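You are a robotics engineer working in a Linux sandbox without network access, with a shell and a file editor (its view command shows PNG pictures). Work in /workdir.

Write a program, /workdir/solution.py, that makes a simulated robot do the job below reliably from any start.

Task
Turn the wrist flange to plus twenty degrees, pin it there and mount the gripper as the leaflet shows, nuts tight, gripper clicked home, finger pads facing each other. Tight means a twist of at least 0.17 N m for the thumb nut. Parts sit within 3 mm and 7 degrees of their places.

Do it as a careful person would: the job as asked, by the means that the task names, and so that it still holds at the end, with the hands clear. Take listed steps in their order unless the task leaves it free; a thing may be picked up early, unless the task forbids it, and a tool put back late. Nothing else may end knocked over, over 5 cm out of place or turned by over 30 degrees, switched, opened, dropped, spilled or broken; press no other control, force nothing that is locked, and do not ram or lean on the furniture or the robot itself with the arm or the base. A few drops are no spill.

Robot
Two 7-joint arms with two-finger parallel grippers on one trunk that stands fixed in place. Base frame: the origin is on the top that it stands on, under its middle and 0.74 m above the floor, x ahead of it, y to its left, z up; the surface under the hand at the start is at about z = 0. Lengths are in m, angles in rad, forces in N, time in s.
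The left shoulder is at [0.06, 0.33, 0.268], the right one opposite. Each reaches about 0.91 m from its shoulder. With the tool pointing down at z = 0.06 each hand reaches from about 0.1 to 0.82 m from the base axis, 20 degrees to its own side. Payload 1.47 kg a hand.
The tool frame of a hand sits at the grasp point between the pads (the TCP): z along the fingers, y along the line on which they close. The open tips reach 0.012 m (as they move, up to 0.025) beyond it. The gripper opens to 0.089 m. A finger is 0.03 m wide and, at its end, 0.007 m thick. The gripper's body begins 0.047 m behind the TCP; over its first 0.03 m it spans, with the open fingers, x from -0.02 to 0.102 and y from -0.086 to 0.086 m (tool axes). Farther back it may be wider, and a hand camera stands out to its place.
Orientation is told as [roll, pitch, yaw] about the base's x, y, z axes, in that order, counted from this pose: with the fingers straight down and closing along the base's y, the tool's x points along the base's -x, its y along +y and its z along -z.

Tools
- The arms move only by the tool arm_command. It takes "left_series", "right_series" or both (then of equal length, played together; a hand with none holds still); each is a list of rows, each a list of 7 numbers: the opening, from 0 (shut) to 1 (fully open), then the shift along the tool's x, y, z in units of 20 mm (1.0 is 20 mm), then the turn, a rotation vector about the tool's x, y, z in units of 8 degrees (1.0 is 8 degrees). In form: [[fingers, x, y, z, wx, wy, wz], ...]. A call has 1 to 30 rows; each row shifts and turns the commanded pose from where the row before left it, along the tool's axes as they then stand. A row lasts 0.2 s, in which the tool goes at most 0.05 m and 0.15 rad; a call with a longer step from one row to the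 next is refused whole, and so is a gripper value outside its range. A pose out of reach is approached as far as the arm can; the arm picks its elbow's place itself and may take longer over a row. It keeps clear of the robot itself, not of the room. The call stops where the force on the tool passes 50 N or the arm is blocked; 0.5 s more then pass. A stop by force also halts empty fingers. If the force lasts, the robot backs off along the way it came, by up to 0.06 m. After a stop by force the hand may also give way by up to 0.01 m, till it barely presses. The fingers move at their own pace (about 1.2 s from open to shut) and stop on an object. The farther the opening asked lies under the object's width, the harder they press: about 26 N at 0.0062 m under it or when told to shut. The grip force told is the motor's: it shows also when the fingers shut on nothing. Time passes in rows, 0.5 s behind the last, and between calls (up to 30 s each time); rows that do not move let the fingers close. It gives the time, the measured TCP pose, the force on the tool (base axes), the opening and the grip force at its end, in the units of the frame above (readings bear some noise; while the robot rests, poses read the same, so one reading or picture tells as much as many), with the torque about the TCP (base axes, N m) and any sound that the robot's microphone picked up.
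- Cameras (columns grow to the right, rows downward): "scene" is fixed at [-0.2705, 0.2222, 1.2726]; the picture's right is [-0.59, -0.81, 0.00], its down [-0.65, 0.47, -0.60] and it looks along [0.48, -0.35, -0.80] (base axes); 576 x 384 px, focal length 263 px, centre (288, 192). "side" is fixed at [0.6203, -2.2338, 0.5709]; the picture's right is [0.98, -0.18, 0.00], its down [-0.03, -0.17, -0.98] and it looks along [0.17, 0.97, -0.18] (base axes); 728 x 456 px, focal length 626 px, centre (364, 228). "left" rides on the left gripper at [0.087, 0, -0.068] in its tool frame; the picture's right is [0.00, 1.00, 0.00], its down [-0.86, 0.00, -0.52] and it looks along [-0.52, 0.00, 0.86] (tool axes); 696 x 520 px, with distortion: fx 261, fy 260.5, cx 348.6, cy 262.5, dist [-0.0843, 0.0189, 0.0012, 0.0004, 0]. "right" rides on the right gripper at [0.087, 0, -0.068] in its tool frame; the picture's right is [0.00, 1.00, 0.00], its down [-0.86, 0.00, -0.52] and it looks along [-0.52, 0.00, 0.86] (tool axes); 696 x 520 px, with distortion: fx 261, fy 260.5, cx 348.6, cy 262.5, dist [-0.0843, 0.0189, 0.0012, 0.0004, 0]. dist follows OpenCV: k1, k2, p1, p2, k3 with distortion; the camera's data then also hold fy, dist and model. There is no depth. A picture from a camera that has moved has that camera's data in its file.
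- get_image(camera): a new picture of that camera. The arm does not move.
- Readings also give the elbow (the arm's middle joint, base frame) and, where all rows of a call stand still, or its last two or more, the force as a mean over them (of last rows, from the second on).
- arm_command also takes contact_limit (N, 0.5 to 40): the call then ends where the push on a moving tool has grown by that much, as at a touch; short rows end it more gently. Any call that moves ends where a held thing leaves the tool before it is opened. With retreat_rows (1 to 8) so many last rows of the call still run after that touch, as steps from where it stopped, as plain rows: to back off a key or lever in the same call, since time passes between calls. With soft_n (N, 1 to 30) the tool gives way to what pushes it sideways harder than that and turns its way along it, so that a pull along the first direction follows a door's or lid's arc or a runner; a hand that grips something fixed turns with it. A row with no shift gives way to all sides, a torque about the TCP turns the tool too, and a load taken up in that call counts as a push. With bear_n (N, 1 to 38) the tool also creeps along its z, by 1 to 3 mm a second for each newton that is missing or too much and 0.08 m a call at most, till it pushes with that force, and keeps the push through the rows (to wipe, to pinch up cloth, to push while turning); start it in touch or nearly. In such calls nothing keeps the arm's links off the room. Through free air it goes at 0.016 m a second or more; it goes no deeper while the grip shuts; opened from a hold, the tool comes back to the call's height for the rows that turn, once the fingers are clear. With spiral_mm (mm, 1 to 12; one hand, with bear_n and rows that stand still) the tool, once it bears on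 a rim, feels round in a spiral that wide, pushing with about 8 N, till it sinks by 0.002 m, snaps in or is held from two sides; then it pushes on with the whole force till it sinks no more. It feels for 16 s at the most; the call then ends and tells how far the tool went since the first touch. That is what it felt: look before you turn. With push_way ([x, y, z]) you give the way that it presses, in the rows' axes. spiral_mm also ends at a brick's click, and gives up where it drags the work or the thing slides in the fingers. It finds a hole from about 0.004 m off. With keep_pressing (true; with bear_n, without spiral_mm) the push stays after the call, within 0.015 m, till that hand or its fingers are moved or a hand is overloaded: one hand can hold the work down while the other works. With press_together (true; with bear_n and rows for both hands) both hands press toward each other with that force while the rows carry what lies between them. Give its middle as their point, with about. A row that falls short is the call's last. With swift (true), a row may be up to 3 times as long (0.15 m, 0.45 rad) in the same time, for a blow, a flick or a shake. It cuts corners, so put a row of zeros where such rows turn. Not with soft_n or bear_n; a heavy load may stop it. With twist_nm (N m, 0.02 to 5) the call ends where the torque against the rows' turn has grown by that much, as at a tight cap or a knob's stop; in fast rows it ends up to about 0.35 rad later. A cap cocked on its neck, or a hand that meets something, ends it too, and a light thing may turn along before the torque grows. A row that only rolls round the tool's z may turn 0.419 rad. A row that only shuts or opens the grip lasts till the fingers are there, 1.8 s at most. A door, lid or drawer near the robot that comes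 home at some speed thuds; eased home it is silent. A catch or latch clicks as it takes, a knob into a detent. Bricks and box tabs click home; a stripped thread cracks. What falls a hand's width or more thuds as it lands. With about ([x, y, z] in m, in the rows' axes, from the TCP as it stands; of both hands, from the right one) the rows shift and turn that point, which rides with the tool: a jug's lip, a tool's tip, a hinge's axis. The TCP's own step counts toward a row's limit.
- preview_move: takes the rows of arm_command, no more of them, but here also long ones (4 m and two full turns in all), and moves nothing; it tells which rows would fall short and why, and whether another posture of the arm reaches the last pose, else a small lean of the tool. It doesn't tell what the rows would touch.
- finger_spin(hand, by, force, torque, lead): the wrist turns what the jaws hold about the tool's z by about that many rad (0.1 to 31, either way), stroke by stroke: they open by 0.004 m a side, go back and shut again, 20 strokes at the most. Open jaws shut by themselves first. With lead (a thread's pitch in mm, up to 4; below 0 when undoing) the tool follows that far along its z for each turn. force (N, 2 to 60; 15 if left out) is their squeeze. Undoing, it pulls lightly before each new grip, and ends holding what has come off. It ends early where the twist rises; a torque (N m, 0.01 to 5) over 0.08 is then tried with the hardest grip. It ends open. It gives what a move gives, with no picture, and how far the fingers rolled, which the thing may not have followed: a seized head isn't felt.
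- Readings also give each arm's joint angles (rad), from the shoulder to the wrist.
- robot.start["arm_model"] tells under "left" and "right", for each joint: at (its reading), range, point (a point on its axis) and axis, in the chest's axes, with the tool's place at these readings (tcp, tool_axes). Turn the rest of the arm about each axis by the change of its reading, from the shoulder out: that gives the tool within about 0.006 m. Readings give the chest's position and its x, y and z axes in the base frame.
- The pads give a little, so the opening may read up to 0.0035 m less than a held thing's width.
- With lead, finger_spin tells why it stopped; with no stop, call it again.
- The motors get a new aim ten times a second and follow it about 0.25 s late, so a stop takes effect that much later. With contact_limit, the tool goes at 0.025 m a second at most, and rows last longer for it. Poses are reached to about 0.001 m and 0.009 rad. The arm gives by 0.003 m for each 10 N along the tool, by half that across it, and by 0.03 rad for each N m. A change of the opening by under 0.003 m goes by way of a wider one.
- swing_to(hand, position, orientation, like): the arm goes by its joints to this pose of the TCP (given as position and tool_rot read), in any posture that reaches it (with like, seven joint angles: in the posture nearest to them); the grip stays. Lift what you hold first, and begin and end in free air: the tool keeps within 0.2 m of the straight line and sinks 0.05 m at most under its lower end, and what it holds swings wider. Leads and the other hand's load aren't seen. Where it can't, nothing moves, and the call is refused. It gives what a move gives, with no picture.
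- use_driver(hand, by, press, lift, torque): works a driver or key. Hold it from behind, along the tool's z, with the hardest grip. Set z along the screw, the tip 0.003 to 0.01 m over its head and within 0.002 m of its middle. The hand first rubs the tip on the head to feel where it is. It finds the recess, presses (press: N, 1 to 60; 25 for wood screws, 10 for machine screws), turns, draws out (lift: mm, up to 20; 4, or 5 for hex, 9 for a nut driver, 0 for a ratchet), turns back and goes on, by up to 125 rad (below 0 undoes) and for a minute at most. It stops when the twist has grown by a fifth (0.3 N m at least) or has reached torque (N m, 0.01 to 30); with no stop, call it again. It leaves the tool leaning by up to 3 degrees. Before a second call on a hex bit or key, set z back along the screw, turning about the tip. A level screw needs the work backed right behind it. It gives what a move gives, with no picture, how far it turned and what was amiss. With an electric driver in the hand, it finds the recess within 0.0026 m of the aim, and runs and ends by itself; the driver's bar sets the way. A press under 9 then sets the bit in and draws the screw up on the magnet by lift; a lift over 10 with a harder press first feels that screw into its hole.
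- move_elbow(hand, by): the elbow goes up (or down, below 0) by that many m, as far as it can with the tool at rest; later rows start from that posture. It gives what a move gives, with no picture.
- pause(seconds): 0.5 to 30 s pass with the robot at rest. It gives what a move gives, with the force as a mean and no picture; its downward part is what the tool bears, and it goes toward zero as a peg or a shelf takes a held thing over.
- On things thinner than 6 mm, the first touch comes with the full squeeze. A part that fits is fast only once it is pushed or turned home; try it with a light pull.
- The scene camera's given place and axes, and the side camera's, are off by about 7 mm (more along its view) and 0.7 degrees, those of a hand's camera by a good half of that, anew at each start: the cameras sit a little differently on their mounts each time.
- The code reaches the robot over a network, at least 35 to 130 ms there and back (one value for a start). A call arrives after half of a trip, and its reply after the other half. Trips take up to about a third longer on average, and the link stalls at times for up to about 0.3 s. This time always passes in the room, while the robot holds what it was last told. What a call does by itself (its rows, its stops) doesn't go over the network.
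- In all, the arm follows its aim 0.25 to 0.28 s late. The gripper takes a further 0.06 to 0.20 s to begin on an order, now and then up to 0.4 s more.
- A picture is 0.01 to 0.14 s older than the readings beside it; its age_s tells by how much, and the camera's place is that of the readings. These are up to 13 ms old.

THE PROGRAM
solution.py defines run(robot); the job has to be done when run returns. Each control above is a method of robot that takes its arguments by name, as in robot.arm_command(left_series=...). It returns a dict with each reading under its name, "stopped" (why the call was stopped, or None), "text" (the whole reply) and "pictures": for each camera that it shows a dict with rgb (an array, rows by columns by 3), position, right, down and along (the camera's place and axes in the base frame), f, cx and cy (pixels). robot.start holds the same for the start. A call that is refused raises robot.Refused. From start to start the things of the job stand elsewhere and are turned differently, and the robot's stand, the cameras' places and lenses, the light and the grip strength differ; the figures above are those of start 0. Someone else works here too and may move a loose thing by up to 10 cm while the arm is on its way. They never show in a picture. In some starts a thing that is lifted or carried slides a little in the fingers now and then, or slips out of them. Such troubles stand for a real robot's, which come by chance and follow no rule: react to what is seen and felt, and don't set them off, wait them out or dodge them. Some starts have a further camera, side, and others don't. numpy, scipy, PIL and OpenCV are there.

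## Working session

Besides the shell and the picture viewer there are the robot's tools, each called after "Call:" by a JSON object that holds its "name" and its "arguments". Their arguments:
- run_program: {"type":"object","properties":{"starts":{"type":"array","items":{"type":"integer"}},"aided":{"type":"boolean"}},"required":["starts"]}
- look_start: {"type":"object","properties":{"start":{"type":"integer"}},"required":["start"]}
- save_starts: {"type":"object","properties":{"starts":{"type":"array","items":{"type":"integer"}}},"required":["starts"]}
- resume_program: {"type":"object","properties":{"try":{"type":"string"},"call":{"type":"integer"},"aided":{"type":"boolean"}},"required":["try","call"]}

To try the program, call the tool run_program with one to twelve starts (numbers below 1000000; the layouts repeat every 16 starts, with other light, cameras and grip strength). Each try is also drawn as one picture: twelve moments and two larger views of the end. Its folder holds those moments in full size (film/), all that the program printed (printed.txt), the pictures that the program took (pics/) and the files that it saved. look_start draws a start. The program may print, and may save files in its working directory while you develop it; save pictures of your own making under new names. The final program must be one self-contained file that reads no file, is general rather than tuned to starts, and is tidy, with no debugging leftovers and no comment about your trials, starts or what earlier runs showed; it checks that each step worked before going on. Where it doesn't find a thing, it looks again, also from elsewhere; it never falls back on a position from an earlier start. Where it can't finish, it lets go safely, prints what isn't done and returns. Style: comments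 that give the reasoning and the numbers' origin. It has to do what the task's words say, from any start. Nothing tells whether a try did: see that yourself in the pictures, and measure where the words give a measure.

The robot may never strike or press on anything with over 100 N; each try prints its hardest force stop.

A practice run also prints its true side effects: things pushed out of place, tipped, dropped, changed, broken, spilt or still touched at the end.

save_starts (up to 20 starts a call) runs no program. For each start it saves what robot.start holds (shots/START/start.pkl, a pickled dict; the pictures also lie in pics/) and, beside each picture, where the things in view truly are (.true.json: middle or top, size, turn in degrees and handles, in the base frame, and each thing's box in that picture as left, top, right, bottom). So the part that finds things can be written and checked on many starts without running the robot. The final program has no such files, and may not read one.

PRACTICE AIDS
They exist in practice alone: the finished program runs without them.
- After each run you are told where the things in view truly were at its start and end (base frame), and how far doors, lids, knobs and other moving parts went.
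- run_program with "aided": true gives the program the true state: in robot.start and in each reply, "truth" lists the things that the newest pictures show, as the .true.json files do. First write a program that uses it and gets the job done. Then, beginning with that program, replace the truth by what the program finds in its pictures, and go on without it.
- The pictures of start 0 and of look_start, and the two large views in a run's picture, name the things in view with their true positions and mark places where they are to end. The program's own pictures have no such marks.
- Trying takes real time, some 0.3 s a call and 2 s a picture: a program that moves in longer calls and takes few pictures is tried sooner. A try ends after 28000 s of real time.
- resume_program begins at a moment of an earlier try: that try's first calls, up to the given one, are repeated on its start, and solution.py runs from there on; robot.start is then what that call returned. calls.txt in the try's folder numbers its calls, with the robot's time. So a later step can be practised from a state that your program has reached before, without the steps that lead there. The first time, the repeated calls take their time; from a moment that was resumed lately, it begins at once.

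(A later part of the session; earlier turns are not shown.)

View /workdir/v/all_scene.jpg

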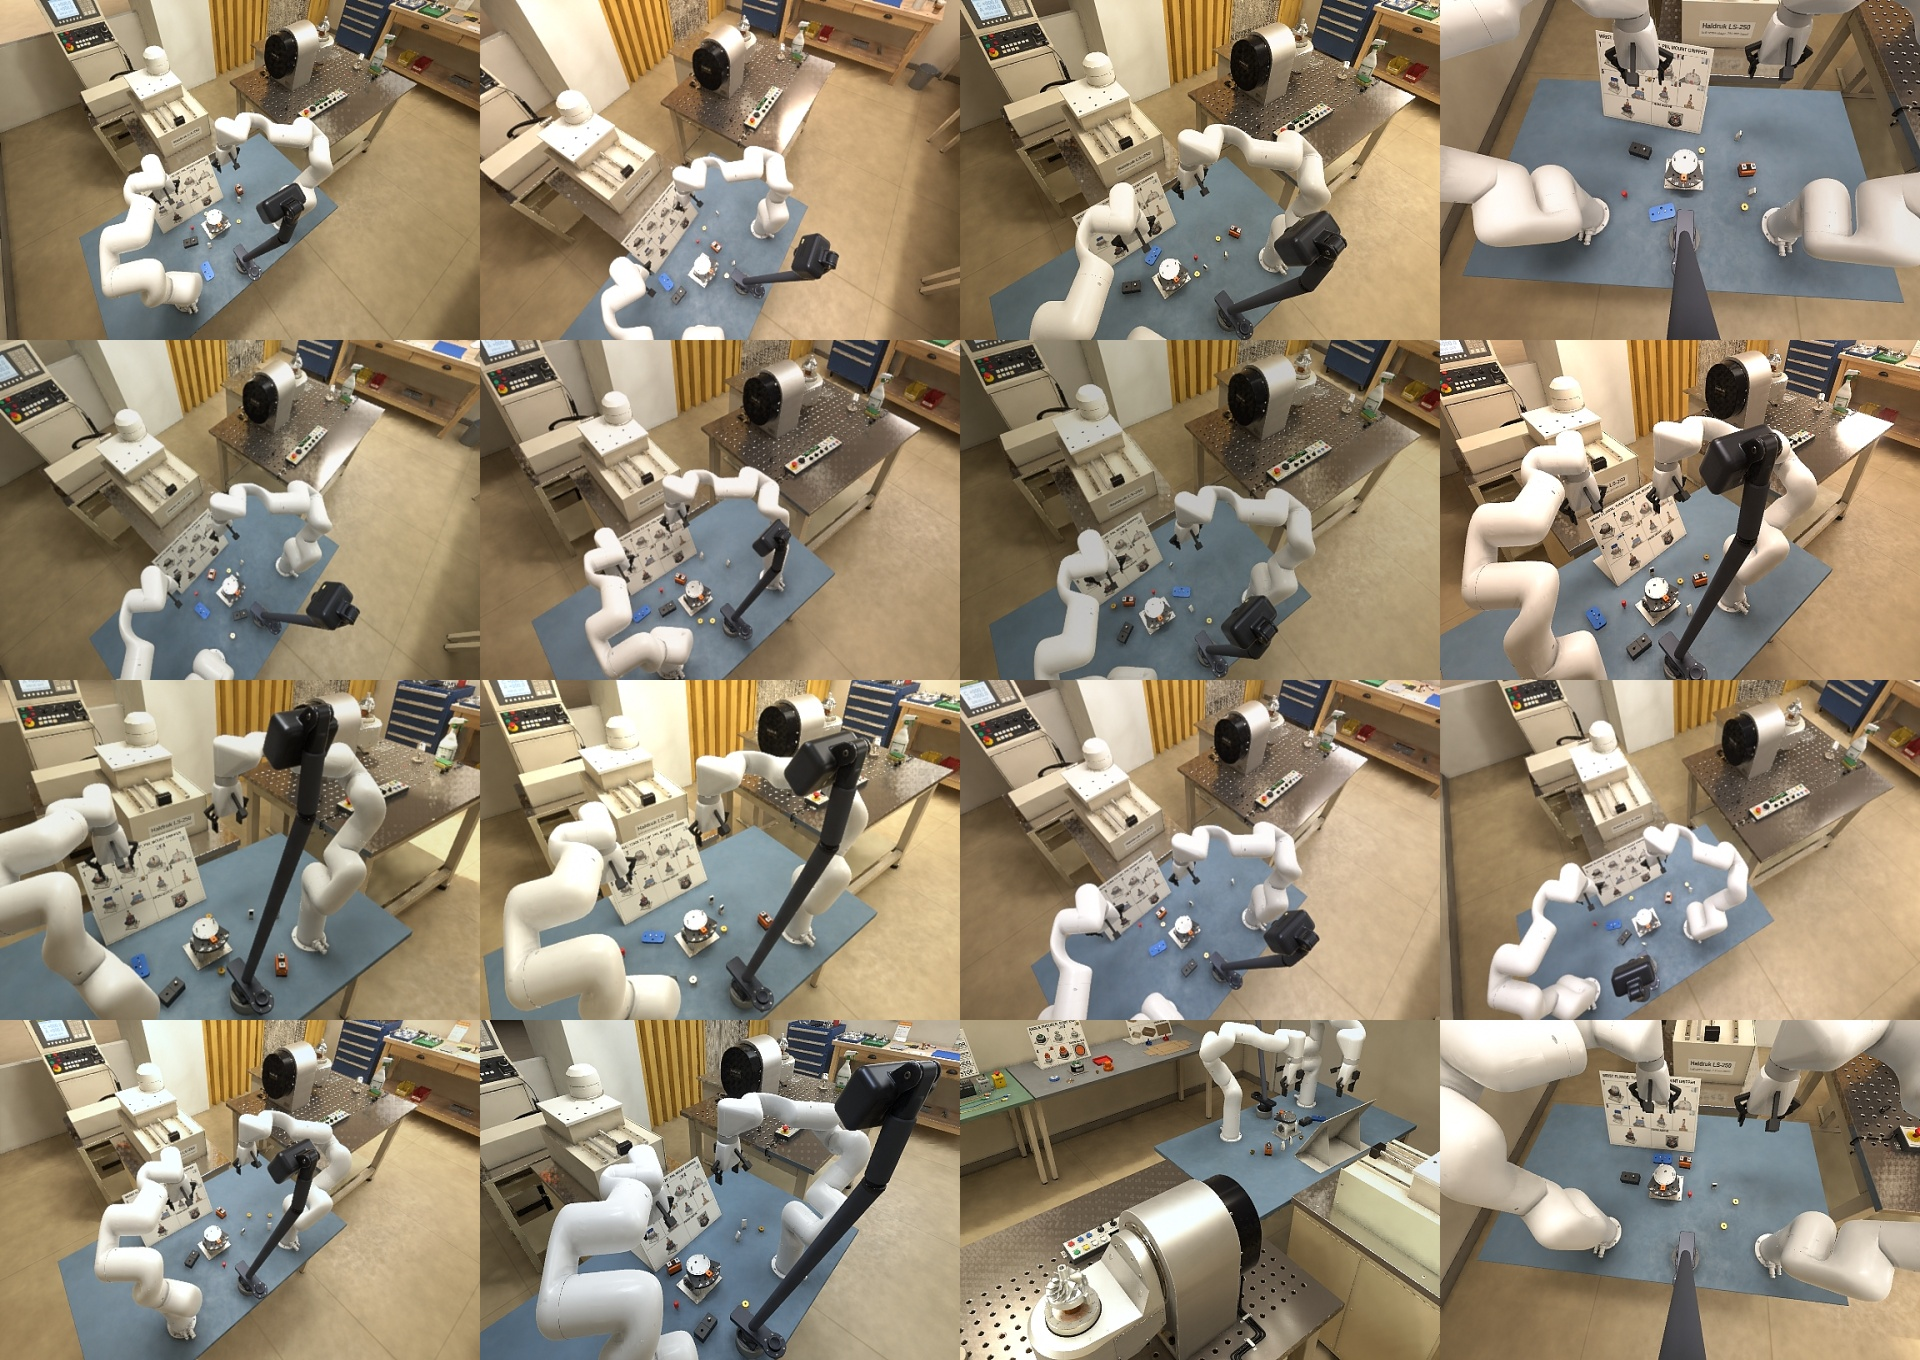

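View /workdir/v/all_right.jpg

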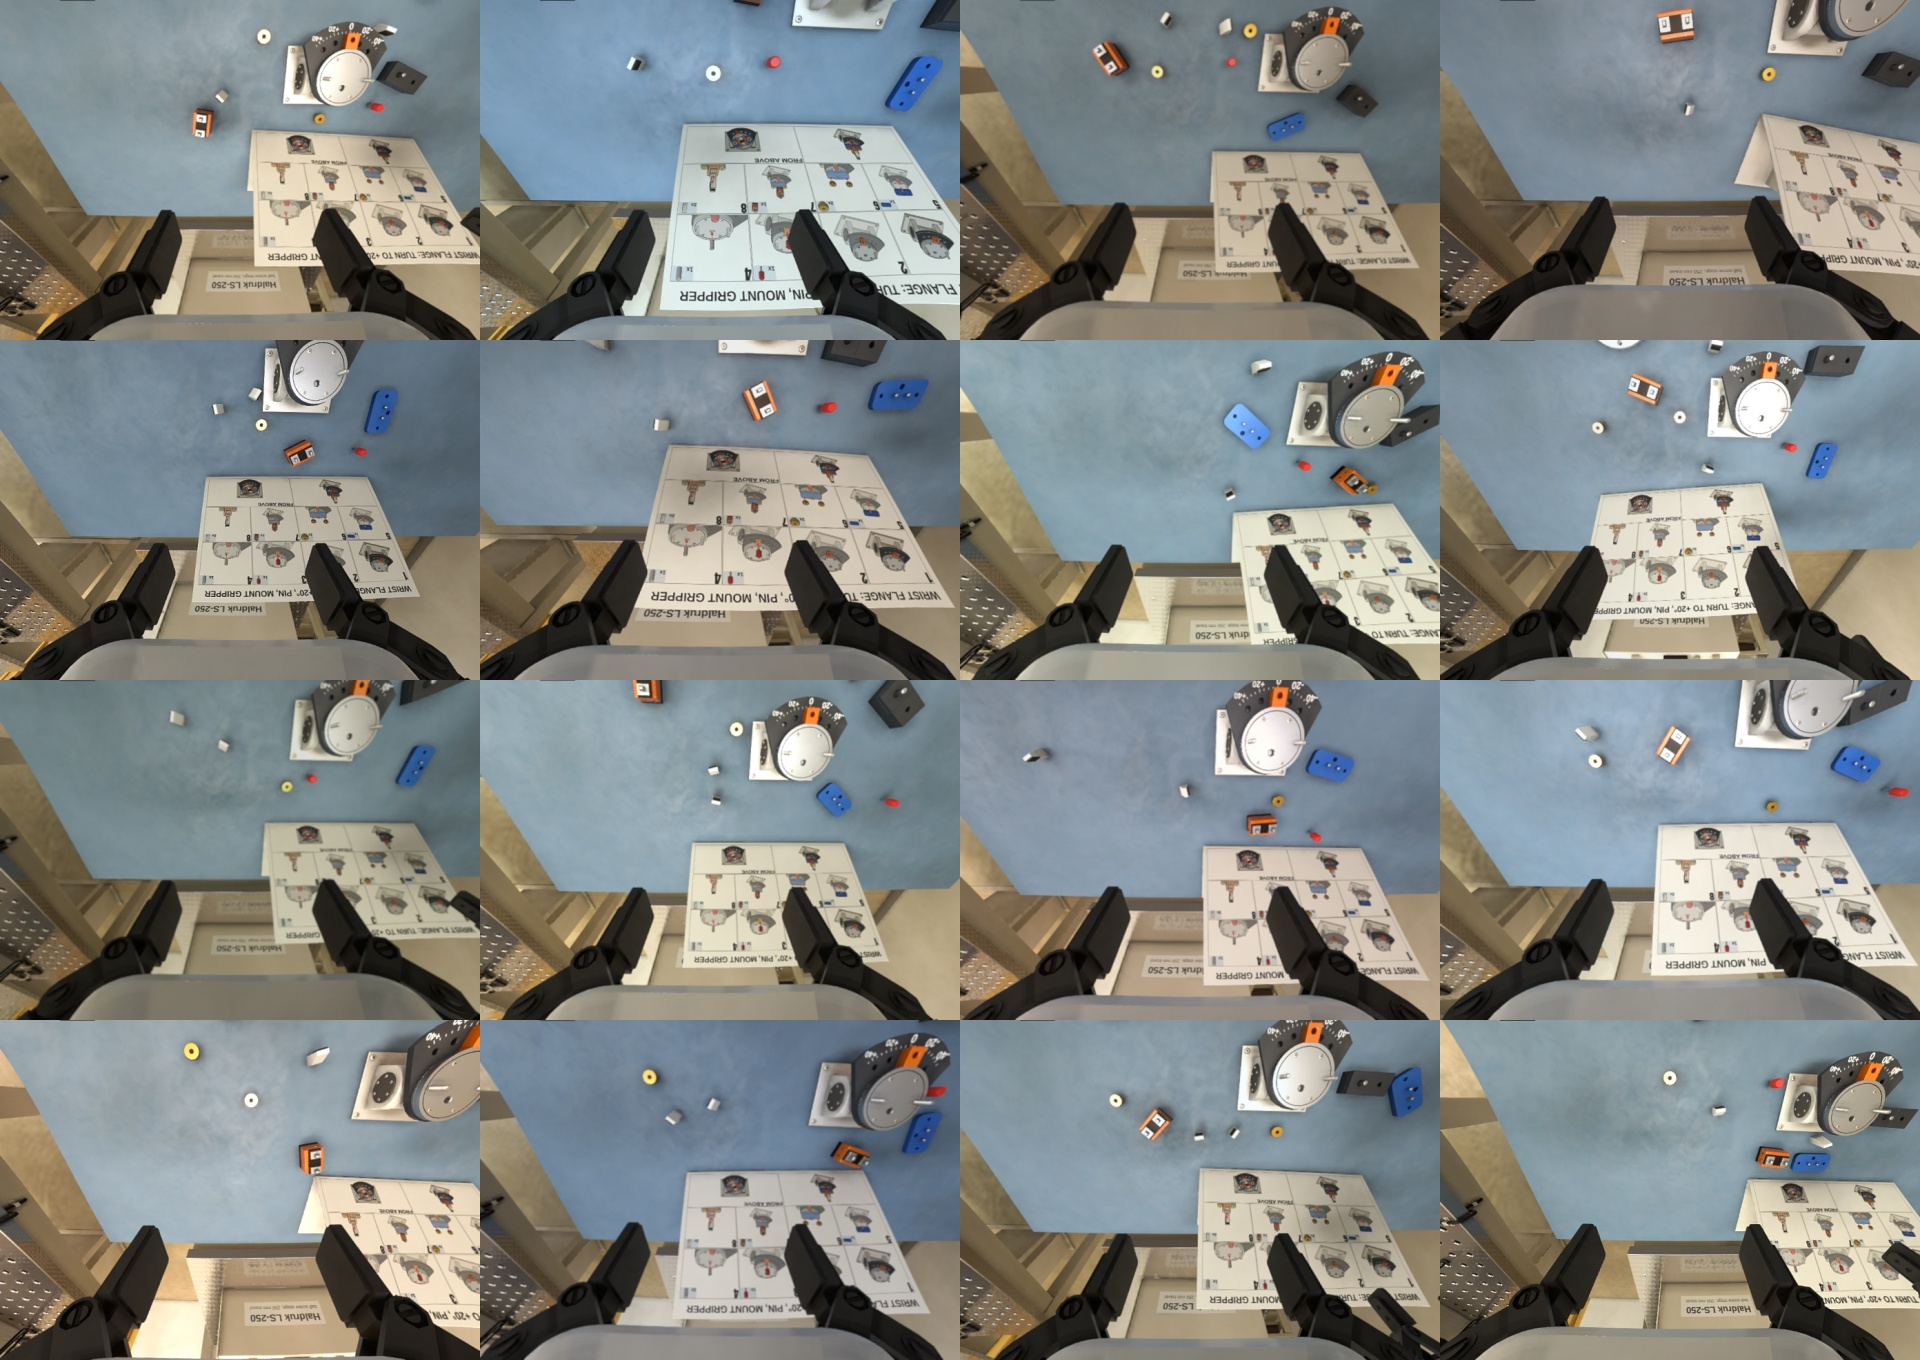

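```bash
cd /workdir; mkdir -p dev; cat > dev/base.py <<'E'
import math, pickle
import numpy as np, cv2
from scipy.spatial.transform import Rotation as Rot
R0 = np.diag([-1.0, 1.0, -1.0])
def rpy(r=0,p=0,y=0): return Rot.from_euler('xyz',[r,p,y]).as_matrix()@R0
def Rz(a): return Rot.from_euler('z',a).as_matrix()
D=math.radians
class B:
    def __init__(s,robot):
        s.r=robot; s.last=robot.start; s.n=0; s.shots=[]
        s.g={h:min(1,robot.start[h+'_gripper_width']/0.089) for h in('left','right')}
        s.truth=robot.start.get('truth')
    def pose(s,h): return np.array(s.last[h+'_position']),rpy(*s.last[h+'_tool_rot'])
    def rows(s,h,p,R,step=0.04,ang=0.14,g=None):
        p0,Ra=s.pose(h); rv=Rot.from_matrix(Ra.T@R).as_rotvec()
        n=max(1,math.ceil(np.linalg.norm(p-p0)/step),math.ceil(np.linalg.norm(rv)/ang))
        out=[]
        for i in range(n):
            Ri=Ra@Rot.from_rotvec(rv*i/n).as_matrix()
            out.append([s.g[h],*(Ri.T@(p-p0)/n/0.02),*(rv/n/D(8))])
        return [[float(v) for v in r] for r in out]
    def cmd(s,h,rows,**k):
        s.last=s.r.arm_command(**{h+'_series':rows},**k); return s.last
    def go(s,h,p,R=None,g=None,step=0.04,**k):
        if g is not None: s.g[h]=g
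        if R is None: R=s.pose(h)[1]
        rows=s.rows(h,np.array(p,float),R,step)
        for i in range(0,len(rows),30):
            r=s.cmd(h,rows[i:i+30],**k)
            if r['stopped']: print('STOP',r['stopped']); break
        e=s.pose(h)[0]-p
        if np.linalg.norm(e)>0.002: print('off',h,np.round(e,4),r['text'][:200])
        return r
    def pic(s,h,name):
        r=s.r.get_image(camera=h); c=r['pictures'][h]
        s.shots.append((name,h,c,s.pose(h)))
        cv2.imwrite(name+'.png',c['rgb'][:,:,::-1])
        pickle.dump(dict(cam={k:v for k,v in c.items() if k!='rgb'},pose=s.pose(h),truth=r.get('truth')),open(name+'.pkl','wb'))
        return r
E
cat dev/base.py > solution.py; cat >> solution.py <<'E'
def run(robot):
    b=B(robot)
    print(robot.start.keys(), dir(robot))
    r=b.go('right',[0.33,-0.35,0.3],rpy())
    print(r.keys(), r['pictures'].keys()); print(r['text'])
    b.go('left',[0.33,0.18,0.3],rpy())
    R=Rz(D(-3))@rpy(0,D(-40),0)
    i=0
    for (x,z) in [(0.475,0.235),(0.43,0.16),(0.39,0.09)]:
        ys=[0.23,0.13,0.03,-0.07]
        if z<0.1: ys=[0.22]
        for y in ys:
            b.go('left',[x+(y-0.08)*0.05,y,z],R); r=b.pic('left',f'leaf{i}'); i+=1
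        b.go('left',[x,0.23,z],R)
    print(r.keys()); print(r['text'])
    b.go('left',[0.35,0.2,0.3],rpy())
E
```

```text
(no output)
```

Call:
{"name": "run_program", "arguments": {"starts": [0], "aided": true}}

```text
start 0: the program ran to its end; ended at 28 s after 24 calls; force stops 0; side effects: none; picture: runs/002_start0/film.png
truly, at the start (base frame, m): index pin middle [0.337, 0.138, 0.024], turned -129.0 degrees; dowel middle [0.27, 0.165, 0.033], turned -109.0 degrees; adapter plate middle [0.095, 0.183, 0.011], turned -6.0 degrees; gripper finger middle [0.193, 0.107, 0.024], turned -105.0 degrees; gripper finger middle [0.318, -0.193, 0.024], turned -137.0 degrees; thumb nut middle [0.371, 0.025, 0.01], turned -166.0 degrees; thumb nut middle [0.209, -0.111, 0.01], turned 178.0 degrees; air gripper middle [0.378, -0.239, 0.03], turned 79.0 degrees; leaflet middle [0.507, 0.078, 0.133], turned -93.0 degrees; wrist flange middle [0.277, 0.01, 0.102], turned to -0.0 degrees (shut -45.0, open 45.0); pin block middle [0.276, 0.183, 0.015], turned -109.0 degrees
truly, at the end (base frame, m): index pin middle [0.337, 0.138, 0.024], turned -129.0 degrees; adapter plate middle [0.095, 0.183, 0.011], turned -6.0 degrees; gripper finger middle [0.193, 0.107, 0.024], turned -105.0 degrees; gripper finger middle [0.318, -0.193, 0.024], turned -137.0 degrees; thumb nut middle [0.371, 0.025, 0.01], turned -166.0 degrees; thumb nut middle [0.209, -0.111, 0.01], turned 178.0 degrees; air gripper middle [0.378, -0.239, 0.03], turned 79.0 degrees; wrist flange middle [0.277, 0.01, 0.102], turned to -0.0 degrees (shut -45.0, open 45.0); leaflet middle [0.507, 0.078, 0.133], turned -93.0 degrees; pin block middle [0.276, 0.183, 0.015], turned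 -109.0 degrees
truly, parts that move: wrist flange turns from -45 (shut) to 45 (open) degrees: -0 at the start, -0 to -0 on the way, -0 at the end
])
time: 2.6
left_position: [0.4272, 0.178, 0.2893]
left_tool_rot: [0.0, 0.0, 0.0]
left_force: [-0.5, 0.6, -0.8]
left_ft_torque: [0.0, -0.02, 0.01]
left_gripper_width: 0.0888
left_gripper_force: 0.0
left_joint angles: [0.682, -0.284, -0.257, 2.147, -0.075, 1.272, -2.684]
left_elbow: [0.0447, 0.358, 0.5616]
right_position: [0.3295, -0.3496, 0.3005]
right_tool_rot: [0.0, 0.0, 0.0]
right_force: [-0.2, -0.4, 0.4]
right_ft_torque: [0.0, 0.02, -0.01]
right_gripper_width: 0.0889
right_gripper_force: 0.0
right_joint angles: [0.773, -0.909, -0.55, 2.423, -0.426, 1.552, -2.719]
right_elbow: [-0.0691, -0.4925, 0.4858]
right joints allow a turn about the tool's z of: [6.283, -1.396]
chest position: [-0.0001, -0.0, 0.2681]
chest axes: [[1.0, 0.0, 0.0], [0.0, 1.0, 0.0], [0.0, 0.0, 1.0]]
off left [ 0.0012 -0.0001 -0.0019] time: 5.3
left_position: [0.4837, 0.2299, 0.2331]
left_tool_rot: [0.002, -0.693, -0.05]
left_force: [-0.3, 0.0, -0.7]
left_ft_torque: [-0.02, 0.01, 0.01]
left_gripper_width: 0.0888
left_gripper_force:
off left [-0.0019  0.001  -0.0006] time: 9.9
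left_position: [0.4656, -0.069, 0.2344]
left_tool_rot: [-0.005, -0.702, -0.052]
left_force: [0.1, 0.6, -1.2]
left_ft_torque: [-0.01, 0.02, 0.01]
left_gripper_width: 0.0888
left_gripper_force
off left [0.0026 0.0003 0.0025] time: 12.9
left_position: [0.4776, 0.2303, 0.2375]
left_tool_rot: [0.0, -0.696, -0.056]
left_force: [-0.1, -0.7, 0.5]
left_ft_torque: [0.02, -0.01, 0.01]
left_gripper_width: 0.0888
left_gripper_force:
off left [ 0.0002  0.0024 -0.0007] time: 17.4
left_position: [0.4277, 0.0324, 0.1593]
left_tool_rot: [0.003, -0.696, -0.057]
left_force: [-0.4, -0.8, 0.2]
left_ft_torque: [-0.01, -0.03, -0.02]
left_gripper_width: 0.0888
left_gripper_fo
off left [ 0.002  -0.0016 -0.0012] time: 21.7
left_position: [0.432, 0.2284, 0.1588]
left_tool_rot: [-0.004, -0.69, -0.052]
left_force: [0.1, -0.3, -0.2]
left_ft_torque: [-0.02, -0.01, 0.03]
left_gripper_width: 0.0888
left_gripper_forc
off left [-0.002   0.0013  0.0011] time: 24.3
left_position: [0.395, 0.2213, 0.0911]
left_tool_rot: [-0.002, -0.702, -0.056]
left_force: [0.3, 0.1, 0.2]
left_ft_torque: [0.02, 0.01, -0.02]
left_gripper_width: 0.0888
left_gripper_force:
dict_keys(['stopped', 'text', 'taken', 'truth', 'pictures'])
taken
off left [ 0.0003  0.0008 -0.0021] time: 28.3
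left_position: [0.3503, 0.2008, 0.2979]
left_tool_rot: [-0.007, -0.004, -0.005]
left_force: [0.8, 0.5, -0.6]
left_ft_torque: [0.01, 0.0, 0.01]
left_gripper_width: 0.0888
left_gripper_force:
```

```bash
cd /workdir; ls runs runs/002_start0 runs/002_start0/pics; head -c 2500 runs/002_start0/printed.txt; cat runs/002_start0/calls.txt | cut -c1-200; python3 -c "
import cv2,numpy as np
ims=[cv2.imread(f'runs/002_start0/leaf{i}.png')[::-1,::-1] for i in range(9)]
cv2.imwrite('v/l1.png',np.vstack([np.hstack(ims[0:2]),np.hstack(ims[2:4])]))
cv2.imwrite('v/l2.png',np.vstack([np.hstack(ims[4:6]),np.hstack(ims[6:8])]))
"
```

```text
runs:
002_start0

runs/002_start0:
calls.txt
film
film.png
leaf0.pkl
leaf0.png
leaf1.pkl
leaf1.png
leaf2.pkl
leaf2.png
leaf3.pkl
leaf3.png
leaf4.pkl
leaf4.png
leaf5.pkl
leaf5.png
leaf6.pkl
leaf6.png
leaf7.pkl
leaf7.png
leaf8.pkl
leaf8.png
pics
printed.txt
solution.py

runs/002_start0/pics:
000_left.json
000_left.png
000_right.json
000_right.png
000_scene.json
000_scene.png
000_side.json
000_side.png
005_left.json
005_left.png
007_left.json
007_left.png
009_left.json
009_left.png
011_left.json
011_left.png
015_left.json
015_left.png
017_left.json
017_left.png
019_left.json
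019_left.png
022_left.json
022_left.png
026_left.json
026_left.png
dict_keys(['stopped', 'text', 'time', 'left_position', 'left_tool_rot', 'left_force', 'left_ft_torque', 'left_gripper_width', 'left_gripper_force', 'left_joint angles', 'left_elbow', 'right_position', 'right_tool_rot', 'right_force', 'right_ft_torque', 'right_gripper_width', 'right_gripper_force', 'right_joint angles', 'right_elbow', 'chest position', 'chest axes', 'truth', 'pictures', 'arm_model']) ['Refused', '__class__', '__delattr__', '__dict__', '__dir__', '__doc__', '__eq__', '__firstlineno__', '__format__', '__ge__', '__getattr__', '__getattribute__', '__getstate__', '__gt__', '__hash__', '__init__', '__init_subclass__', '__le__', '__lt__', '__module__', '__ne__', '__new__', '__reduce__', '__reduce_ex__', '__repr__', '__setattr__', '__sizeof__', '__static_attributes__', '__str__', '__subclasshook__', '__weakref__', '_answer', '_n', 'start']
dict_keys(['stopped', 'text', 'time', 'left_position', 'left_tool_rot', 'left_force', 'left_ft_torque', 'left_gripper_width', 'left_gripper_force', 'left_joint angles', 'left_elbow', 'right_position', 'right_tool_rot', 'right_force', 'right_ft_torque', 'right_gripper_width', 'right_gripper_force', 'right_joint angles', 'right_elbow', "right joints allow a turn about the tool's z of", 'chest position', 'chest axes', 'truth', 'pictures']) dict_keys([])
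time: 2.6
left_position: [0.4272, 0.178, 0.2893]
left_tool_rot: [0.0, 0.0, 0.0]
left_force: [-0.5, 0.6, -0.8]
left_ft_torque: [0.0, -0.02, 0.01]
left_gripper_width: 0.0888
left_gripper_force: 0.0
left_joint angles: [0.682, -0.284, -0.257, 2.147, -0.075, 1.272, -2.684]
left_elbow: [0.0447, 0.358, 0.5616]
right_position: [0.3295, -0.3496, 0.3005]
right_tool_rot: [0.0, 0.0, 0.0]
right_force: [-0.2, -0.4, 0.4]
right_ft_torque: [0.0, 0.02, -0.01]
right_gripper_width: 0.0889
right_gripper_force: 0.0
right_joint angles: [0.773, -0.909, -0.55, 2.423, -0.426, 1.552, -2.719]
right_elbow: [-0.0691, -0.4925, 0.4858]
right joints allow a turn about the tool's z of: [6.283, -1.396]
chest position: [-0.0001, -0.0, 0.2681]
chest axes: [[1.0, 0.0, 0.0], [0.0, 1.0, 0.0], [0.0, 0.0, 1.0]]
off left [ 0.0012 -0.0001 -0.0019] time: 5.3
left_position: [0.4837, 0.2299, 0.2331]
left_tool_rot: [0.002, -0.693, -0.05]
left_force: [-0.3, 0.0, -0.7]
left_ft_torque: [-0.02, 0.01, 0.01]
left_gripper_width: 0.0888
left_gripper_force:
off left [-0.0019  0.001  -0.0006] time: 9.9
left_position: [0.4656, -0.069, 0.2344]
left_tool_rot: [-0.005, -0.702, -0.052]
left_force: [0.1, 0.6, -1.2]
left_ft_torque1 2.6 s arm_command
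2 3.7 s arm_command
3 5.3 s arm_command
4 5.3 s get_image
5 7.3 s arm_command
6 7.3 s get_image
7 8.5 s arm_command
8 8.6 s get_image
9 9.9 s arm_command
10 9.9 s get_image
11 12.9 s arm_command
12 14.1 s arm_command
13 14.1 s get_image
14 15.4 s arm_command
15 15.4 s get_image
16 17.4 s arm_command
17 17.4 s get_image
18 18.6 s arm_command
19 18.7 s get_image
20 21.7 s arm_command
21 24.3 s arm_command
22 24.3 s get_image
23 25.9 s arm_command
24 28.3 s arm_command
```

View /workdir/v/l1.png

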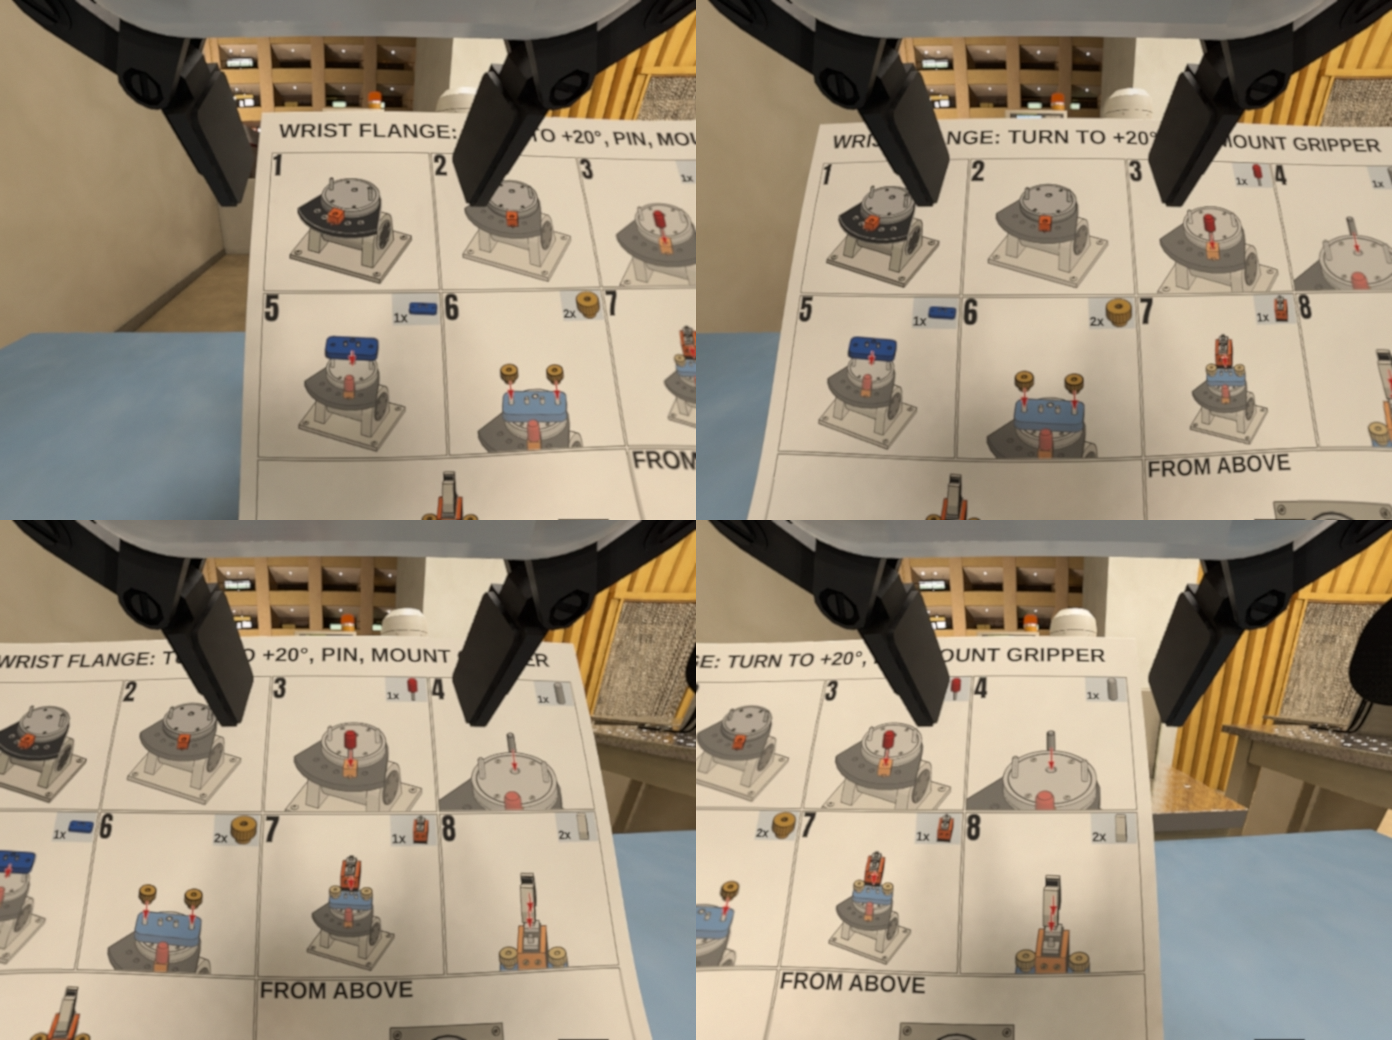

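View /workdir/v/l2.png

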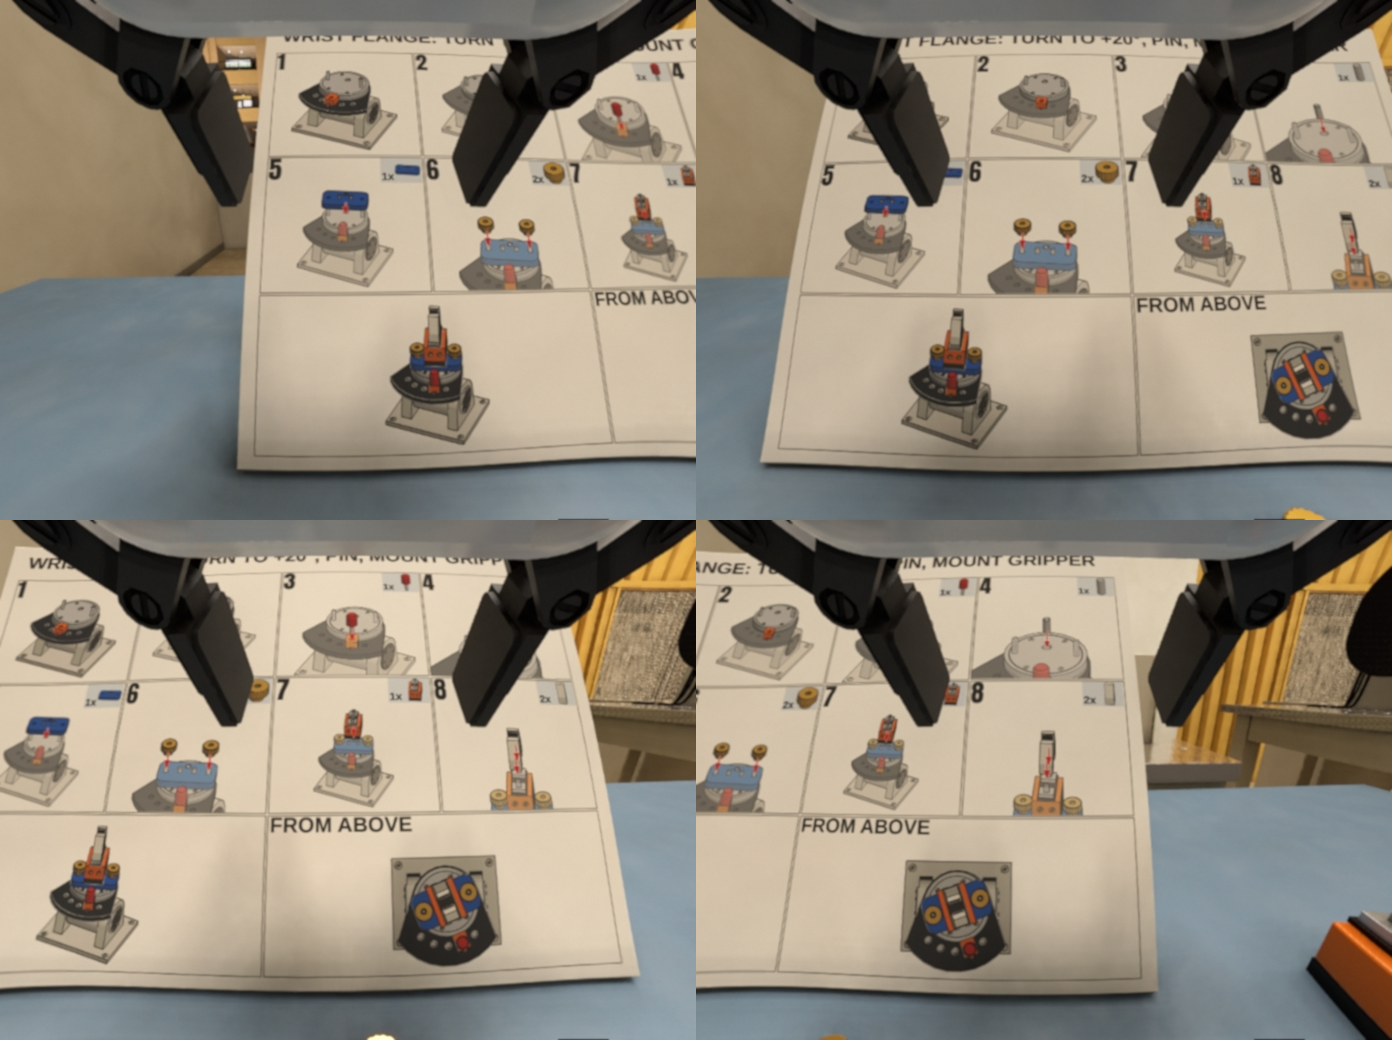

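```bash
cd /workdir; cat > dev/base.py <<'E'
import math, pickle
import numpy as np, cv2
from scipy.spatial.transform import Rotation as Rot
R0 = np.diag([-1.0, 1.0, -1.0])
def rpy(r=0,p=0,y=0): return Rot.from_euler('xyz',[r,p,y]).as_matrix()@R0
def Rz(a): return Rot.from_euler('z',a).as_matrix()
D=math.radians
np.set_printoptions(precision=4,suppress=True,linewidth=160)
class B:
    def __init__(s,robot):
        s.r=robot; s.last=robot.start; s.n=0; s.shots=[]
        if 'left_position' not in s.last: s.last=robot.pause(seconds=0.5)
        s.g={h:min(1,s.last[h+'_gripper_width']/0.0885) for h in('left','right')}
        for h in s.g:
            if s.last[h+'_gripper_force']>3: s.g[h]=0
        s.truth=robot.start.get('truth')
        s.c={h:s.pose(h) for h in s.g}
    def pose(s,h): return np.array(s.last[h+'_position']),rpy(*s.last[h+'_tool_rot'])
    def rows(s,h,p,R,step=0.04,ang=0.14,g=None):
        p0,Ra=s.c[h]; rv=Rot.from_matrix(Ra.T@R).as_rotvec()
        n=max(1,math.ceil(np.linalg.norm(p-p0)/step),math.ceil(np.linalg.norm(rv)/ang))
        out=[]
        for i in range(n):
            Ri=Ra@Rot.from_rotvec(rv*i/n).as_matrix()
            out.append([s.g[h],*(Ri.T@(p-p0)/n/0.02),*(rv/n/D(8))])
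        return [[float(v) for v in r] for r in out]
    def cmd(s,h,rows,**k):
        s.last=s.r.arm_command(**{h+'_series':rows},**k); return s.last
    def show(s,h,tag=''):
        r=s.last; p,R=s.pose(h)
        extra=[l for l in r['text'].split('\n') if not l.startswith(('left','right','chest','time'))]
        print(tag,h[0],'t',r['time'],p,'err',(p-s.c[h][0])*1000,'rot',np.degrees(r[h+'_tool_rot']).round(1),'F',r[h+'_force'],'T',r[h+'_ft_torque'],'w',r[h+'_gripper_width'],r[h+'_gripper_force'],r['stopped'] or '',extra or '')
    def go(s,h,p,R=None,g=None,step=0.04,ang=0.14,tag='',still=0,**k):
        if g is not None: s.g[h]=g
        if R is None: R=s.c[h][1]
        p=np.array(p,float)
        rows=s.rows(h,p,R,step,ang)+[[s.g[h],0,0,0,0,0,0]]*still
        s.c[h]=(p,R)
        for i in range(0,len(rows),30):
            r=s.cmd(h,rows[i:i+30],**k)
            if r['stopped']: break
        s.show(h,tag)
        if r['stopped'] or 'bear_n' in k or 'soft_n' in k: s.c[h]=s.pose(h)
        return r
    def grip(s,h,g,n=1):
        s.g[h]=g; r=s.cmd(h,[[g,0,0,0,0,0,0]]*n); s.show(h,'grip'); return r
    def pic(s,h,name):
        r=s.r.get_image(camera=h); c=r['pictures'][h]
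        cv2.imwrite(name+'.png',c['rgb'][:,:,::-1])
        pickle.dump(dict(cam={k:v for k,v in c.items() if k!='rgb'},pose=s.pose(h) if h in s.g else None,truth=r.get('truth')),open(name+'.pkl','wb'))
        if r.get('truth'): s.truth=r['truth']
        return r
E
cat dev/base.py > solution.py; cat >> solution.py <<'E'
def run(robot):
    b=B(robot)
    b.go('right',[0.33,-0.35,0.3],rpy())
    b.last=robot.pause(seconds=1); b.show('right')
    b.go('left',[0.33,0.18,0.3],rpy())
    def views(h,name,c,z,yaws):
        for y in yaws:
            R=rpy(0,0,D(y))
            p=np.array([c[0],c[1],z])-R[:,0]*0.0
            b.go(h,p,R,still=3); b.pic(h,f'{name}_{y}a')
            p=np.array([c[0],c[1],z])-R[:,0]*0.05
            b.go(h,p,R,still=3); b.pic(h,f'{name}_{y}b')
    views('left','flange',[0.28,0.01],0.16,[0,-60,-120])
    b.go('left',[0.27,0.165,0.2],rpy())
    views('left','dowel',[0.27,0.165],0.085,[0,-90])
    views('left','pin',[0.337,0.138],0.085,[-90,0])
    b.go('left',[0.193,0.15,0.15],rpy(0,0,D(-90)))
    views('left','finger',[0.193,0.107],0.085,[-90,-150])
    views('left','plate',[0.095,0.183],0.07,[-180,-140])
    b.go('left',[0.25,0.25,0.25],rpy(0,0,D(-90)))
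    b.go('left',[0.33,0.35,0.3],rpy())
    b.go('right',[0.378,-0.239,0.15],rpy())
    views('right','grip',[0.378,-0.239],0.09,[0,60,120,180,240])
    views('right','fingerb',[0.318,-0.193],0.085,[240,180,120,60,0])
    b.go('right',[0.209,-0.13,0.12],rpy(0,0,D(90)))
    views('right','nut',[0.209,-0.111],0.07,[90])
    b.go('right',[0.3,-0.3,0.25],rpy())
E
```

```text
(no output)
```

Call:
{"name": "run_program", "arguments": {"starts": [0], "aided": true}}

```text
start 0: the program ran to its end; ended at 104 s after 98 calls; force stops 3, the hardest at 56 N; side effects: none; picture: runs/003_start0/film.png
truly, at the start (base frame, m): index pin middle [0.337, 0.138, 0.024], turned -129.0 degrees; dowel middle [0.27, 0.165, 0.033], turned -109.0 degrees; adapter plate middle [0.095, 0.183, 0.011], turned -6.0 degrees; gripper finger middle [0.193, 0.107, 0.024], turned -105.0 degrees; gripper finger middle [0.318, -0.193, 0.024], turned -137.0 degrees; thumb nut middle [0.371, 0.025, 0.01], turned -166.0 degrees; thumb nut middle [0.209, -0.111, 0.01], turned 178.0 degrees; air gripper middle [0.378, -0.239, 0.03], turned 79.0 degrees; leaflet middle [0.507, 0.078, 0.133], turned -93.0 degrees; wrist flange middle [0.277, 0.01, 0.102], turned to -0.0 degrees (shut -45.0, open 45.0); pin block middle [0.276, 0.183, 0.015], turned -109.0 degrees
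truly, at the end (base frame, m): index pin middle [0.337, 0.138, 0.024], turned -129.0 degrees; dowel middle [0.27, 0.165, 0.033], turned -109.0 degrees; adapter plate middle [0.095, 0.183, 0.011], turned -6.0 degrees; gripper finger middle [0.193, 0.107, 0.024], turned -105.0 degrees; gripper finger middle [0.318, -0.193, 0.024], turned -137.0 degrees; thumb nut middle [0.371, 0.025, 0.01], turned -166.0 degrees; thumb nut middle [0.209, -0.111, 0.01], turned 178.0 degrees; air gripper middle [0.378, -0.239, 0.03], turned 79.0 degrees; wrist flange middle [0.277, 0.01, 0.102], turned to -0.0 degrees (shut -45.0, open 45.0); pin block middle [0.276, 0.183, 0.015], turned -109.0 degrees; leaflet middle [0.548, 0.191, 0.133], turned -86.0 degrees
truly, parts that move: wrist flange turns from -45 (shut) to 45 (open) degrees: -0 at the start, -0 to -0 on the way, -0 at the end
 111.8   2.6] rot [ 0.   0.1 78.4] F [-0.5, -0.1, 0.6] T [0.0, 0.0, -0.01] w 0.0889 0.1  ['stops so far: 3, the hardest at 56 N']
 r t 76.4 [ 0.4553 -0.0318  0.0868] err [162.3    204.5013   1.8   ] rot [ 0.   0.1 78.4] F [-0.6, 0.0, 0.5] T [0.0, -0.02, -0.03] w 0.0889 0.0  ['stops so far: 3, the hardest at 56 N']
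 r t 79.3 [ 0.4452 -0.081   0.0872] err [127.2 112.    2.2] rot [-0.1  0.1 18.6] F [-0.4, 0.2, -0.3] T [-0.02, 0.03, 0.0] w 0.0889 0.0  ['stops so far: 3, the hardest at 56 N']
 r t 80.9 [ 0.4919 -0.0649  0.0877] err [223.9 128.1   2.7] rot [-0.1  0.1 18.6] F [0.4, -0.6, 0.2] T [0.02, -0.02, -0.02] w 0.0889 0.0  ['stops so far: 3, the hardest at 56 N']
 r t 83.8 [ 0.4453 -0.0807  0.0879] err [127.3 112.3   2.9] rot [ -0.1  -0.1 -41.8] F [-0.4, 0.1, 0.8] T [0.02, -0.02, -0.02] w 0.0889 0.0  ['stops so far: 3, the hardest at 56 N']
 r t 85.4 [ 0.4828 -0.1144  0.0878] err [189.8     35.2987   2.8   ] rot [ -0.1  -0.1 -41.8] F [-0.2, -0.4, -0.3] T [-0.03, 0.02, -0.04] w 0.0889 0.0  ['stops so far: 3, the hardest at 56 N']
 r t 88.2 [ 0.4446 -0.0805  0.0873] err [126.6 112.5   2.3] rot [  -0.1   -0.3 -101.5] F [-0.3, 0.6, 0.0] T [0.01, -0.02, -0.01] w 0.0889 0.0  ['stops so far: 3, the hardest at 56 N']
 r t 89.9 [ 0.4352 -0.1295  0.0877] err [92.2    20.1987  2.7   ] rot [  -0.1   -0.3 -101.5] F [0.1, 0.1, -0.5] T [0.01, 0.03, 0.01] w 0.0889 0.1  ['stops so far: 3, the hardest at 56 N']
 r t 92.7 [ 0.4459 -0.0811  0.0873] err [127.9 111.9   2.3] rot [   0.1   -0.1 -161.6] F [0.0, -0.4, 0.8] T [0.01, 0.01, 0.0] w 0.0889 0.1  ['stops so far: 3, the hardest at 56 N']
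 r t 94.4 [ 0.3986 -0.0965  0.0873] err [30.6 96.5  2.3] rot [   0.1   -0.1 -161.6] F [-0.4, -0.5, 0.8] T [0.0, -0.03, 0.03] w 0.0889 0.1  ['stops so far: 3, the hardest at 56 N']
 r t 97.4 [ 0.5684 -0.1059  0.1226] err [359.4  24.1   2.6] rot [ -0.4  -0.4 -71.6] F [0.6, 0.3, -1.2] T [-0.02, 0.0, -0.01] w 0.0889 0.1  ['stops so far: 3, the hardest at 56 N']
 r t 99.0 [ 0.5738 -0.1255  0.0718] err [364.8 -14.5   1.8] rot [ -0.3  -0.1 -71.6] F [-0.5, 1.2, -0.1] T [0.0, 0.01, 0.01] w 0.0889 0.0  ['stops so far: 3, the hardest at 56 N']
 r t 100.6 [ 0.5898 -0.1723  0.0718] err [ 380.8 -111.3    1.8] rot [ -0.3  -0.1 -71.6] F [0.0, -0.2, -0.5] T [0.02, 0.0, -0.02] w 0.0889 0.1  ['stops so far: 3, the hardest at 56 N']
 r t 103.7 [0.4294 0.0273 0.2529] err [129.4 327.3   2.9] rot [  -0.1   -0.3 -161.9] F [0.2, -0.3, 0.2] T [0.0, 0.01, -0.02] w 0.0889 0.2  ['stops so far: 3, the hardest at 56 N']
```

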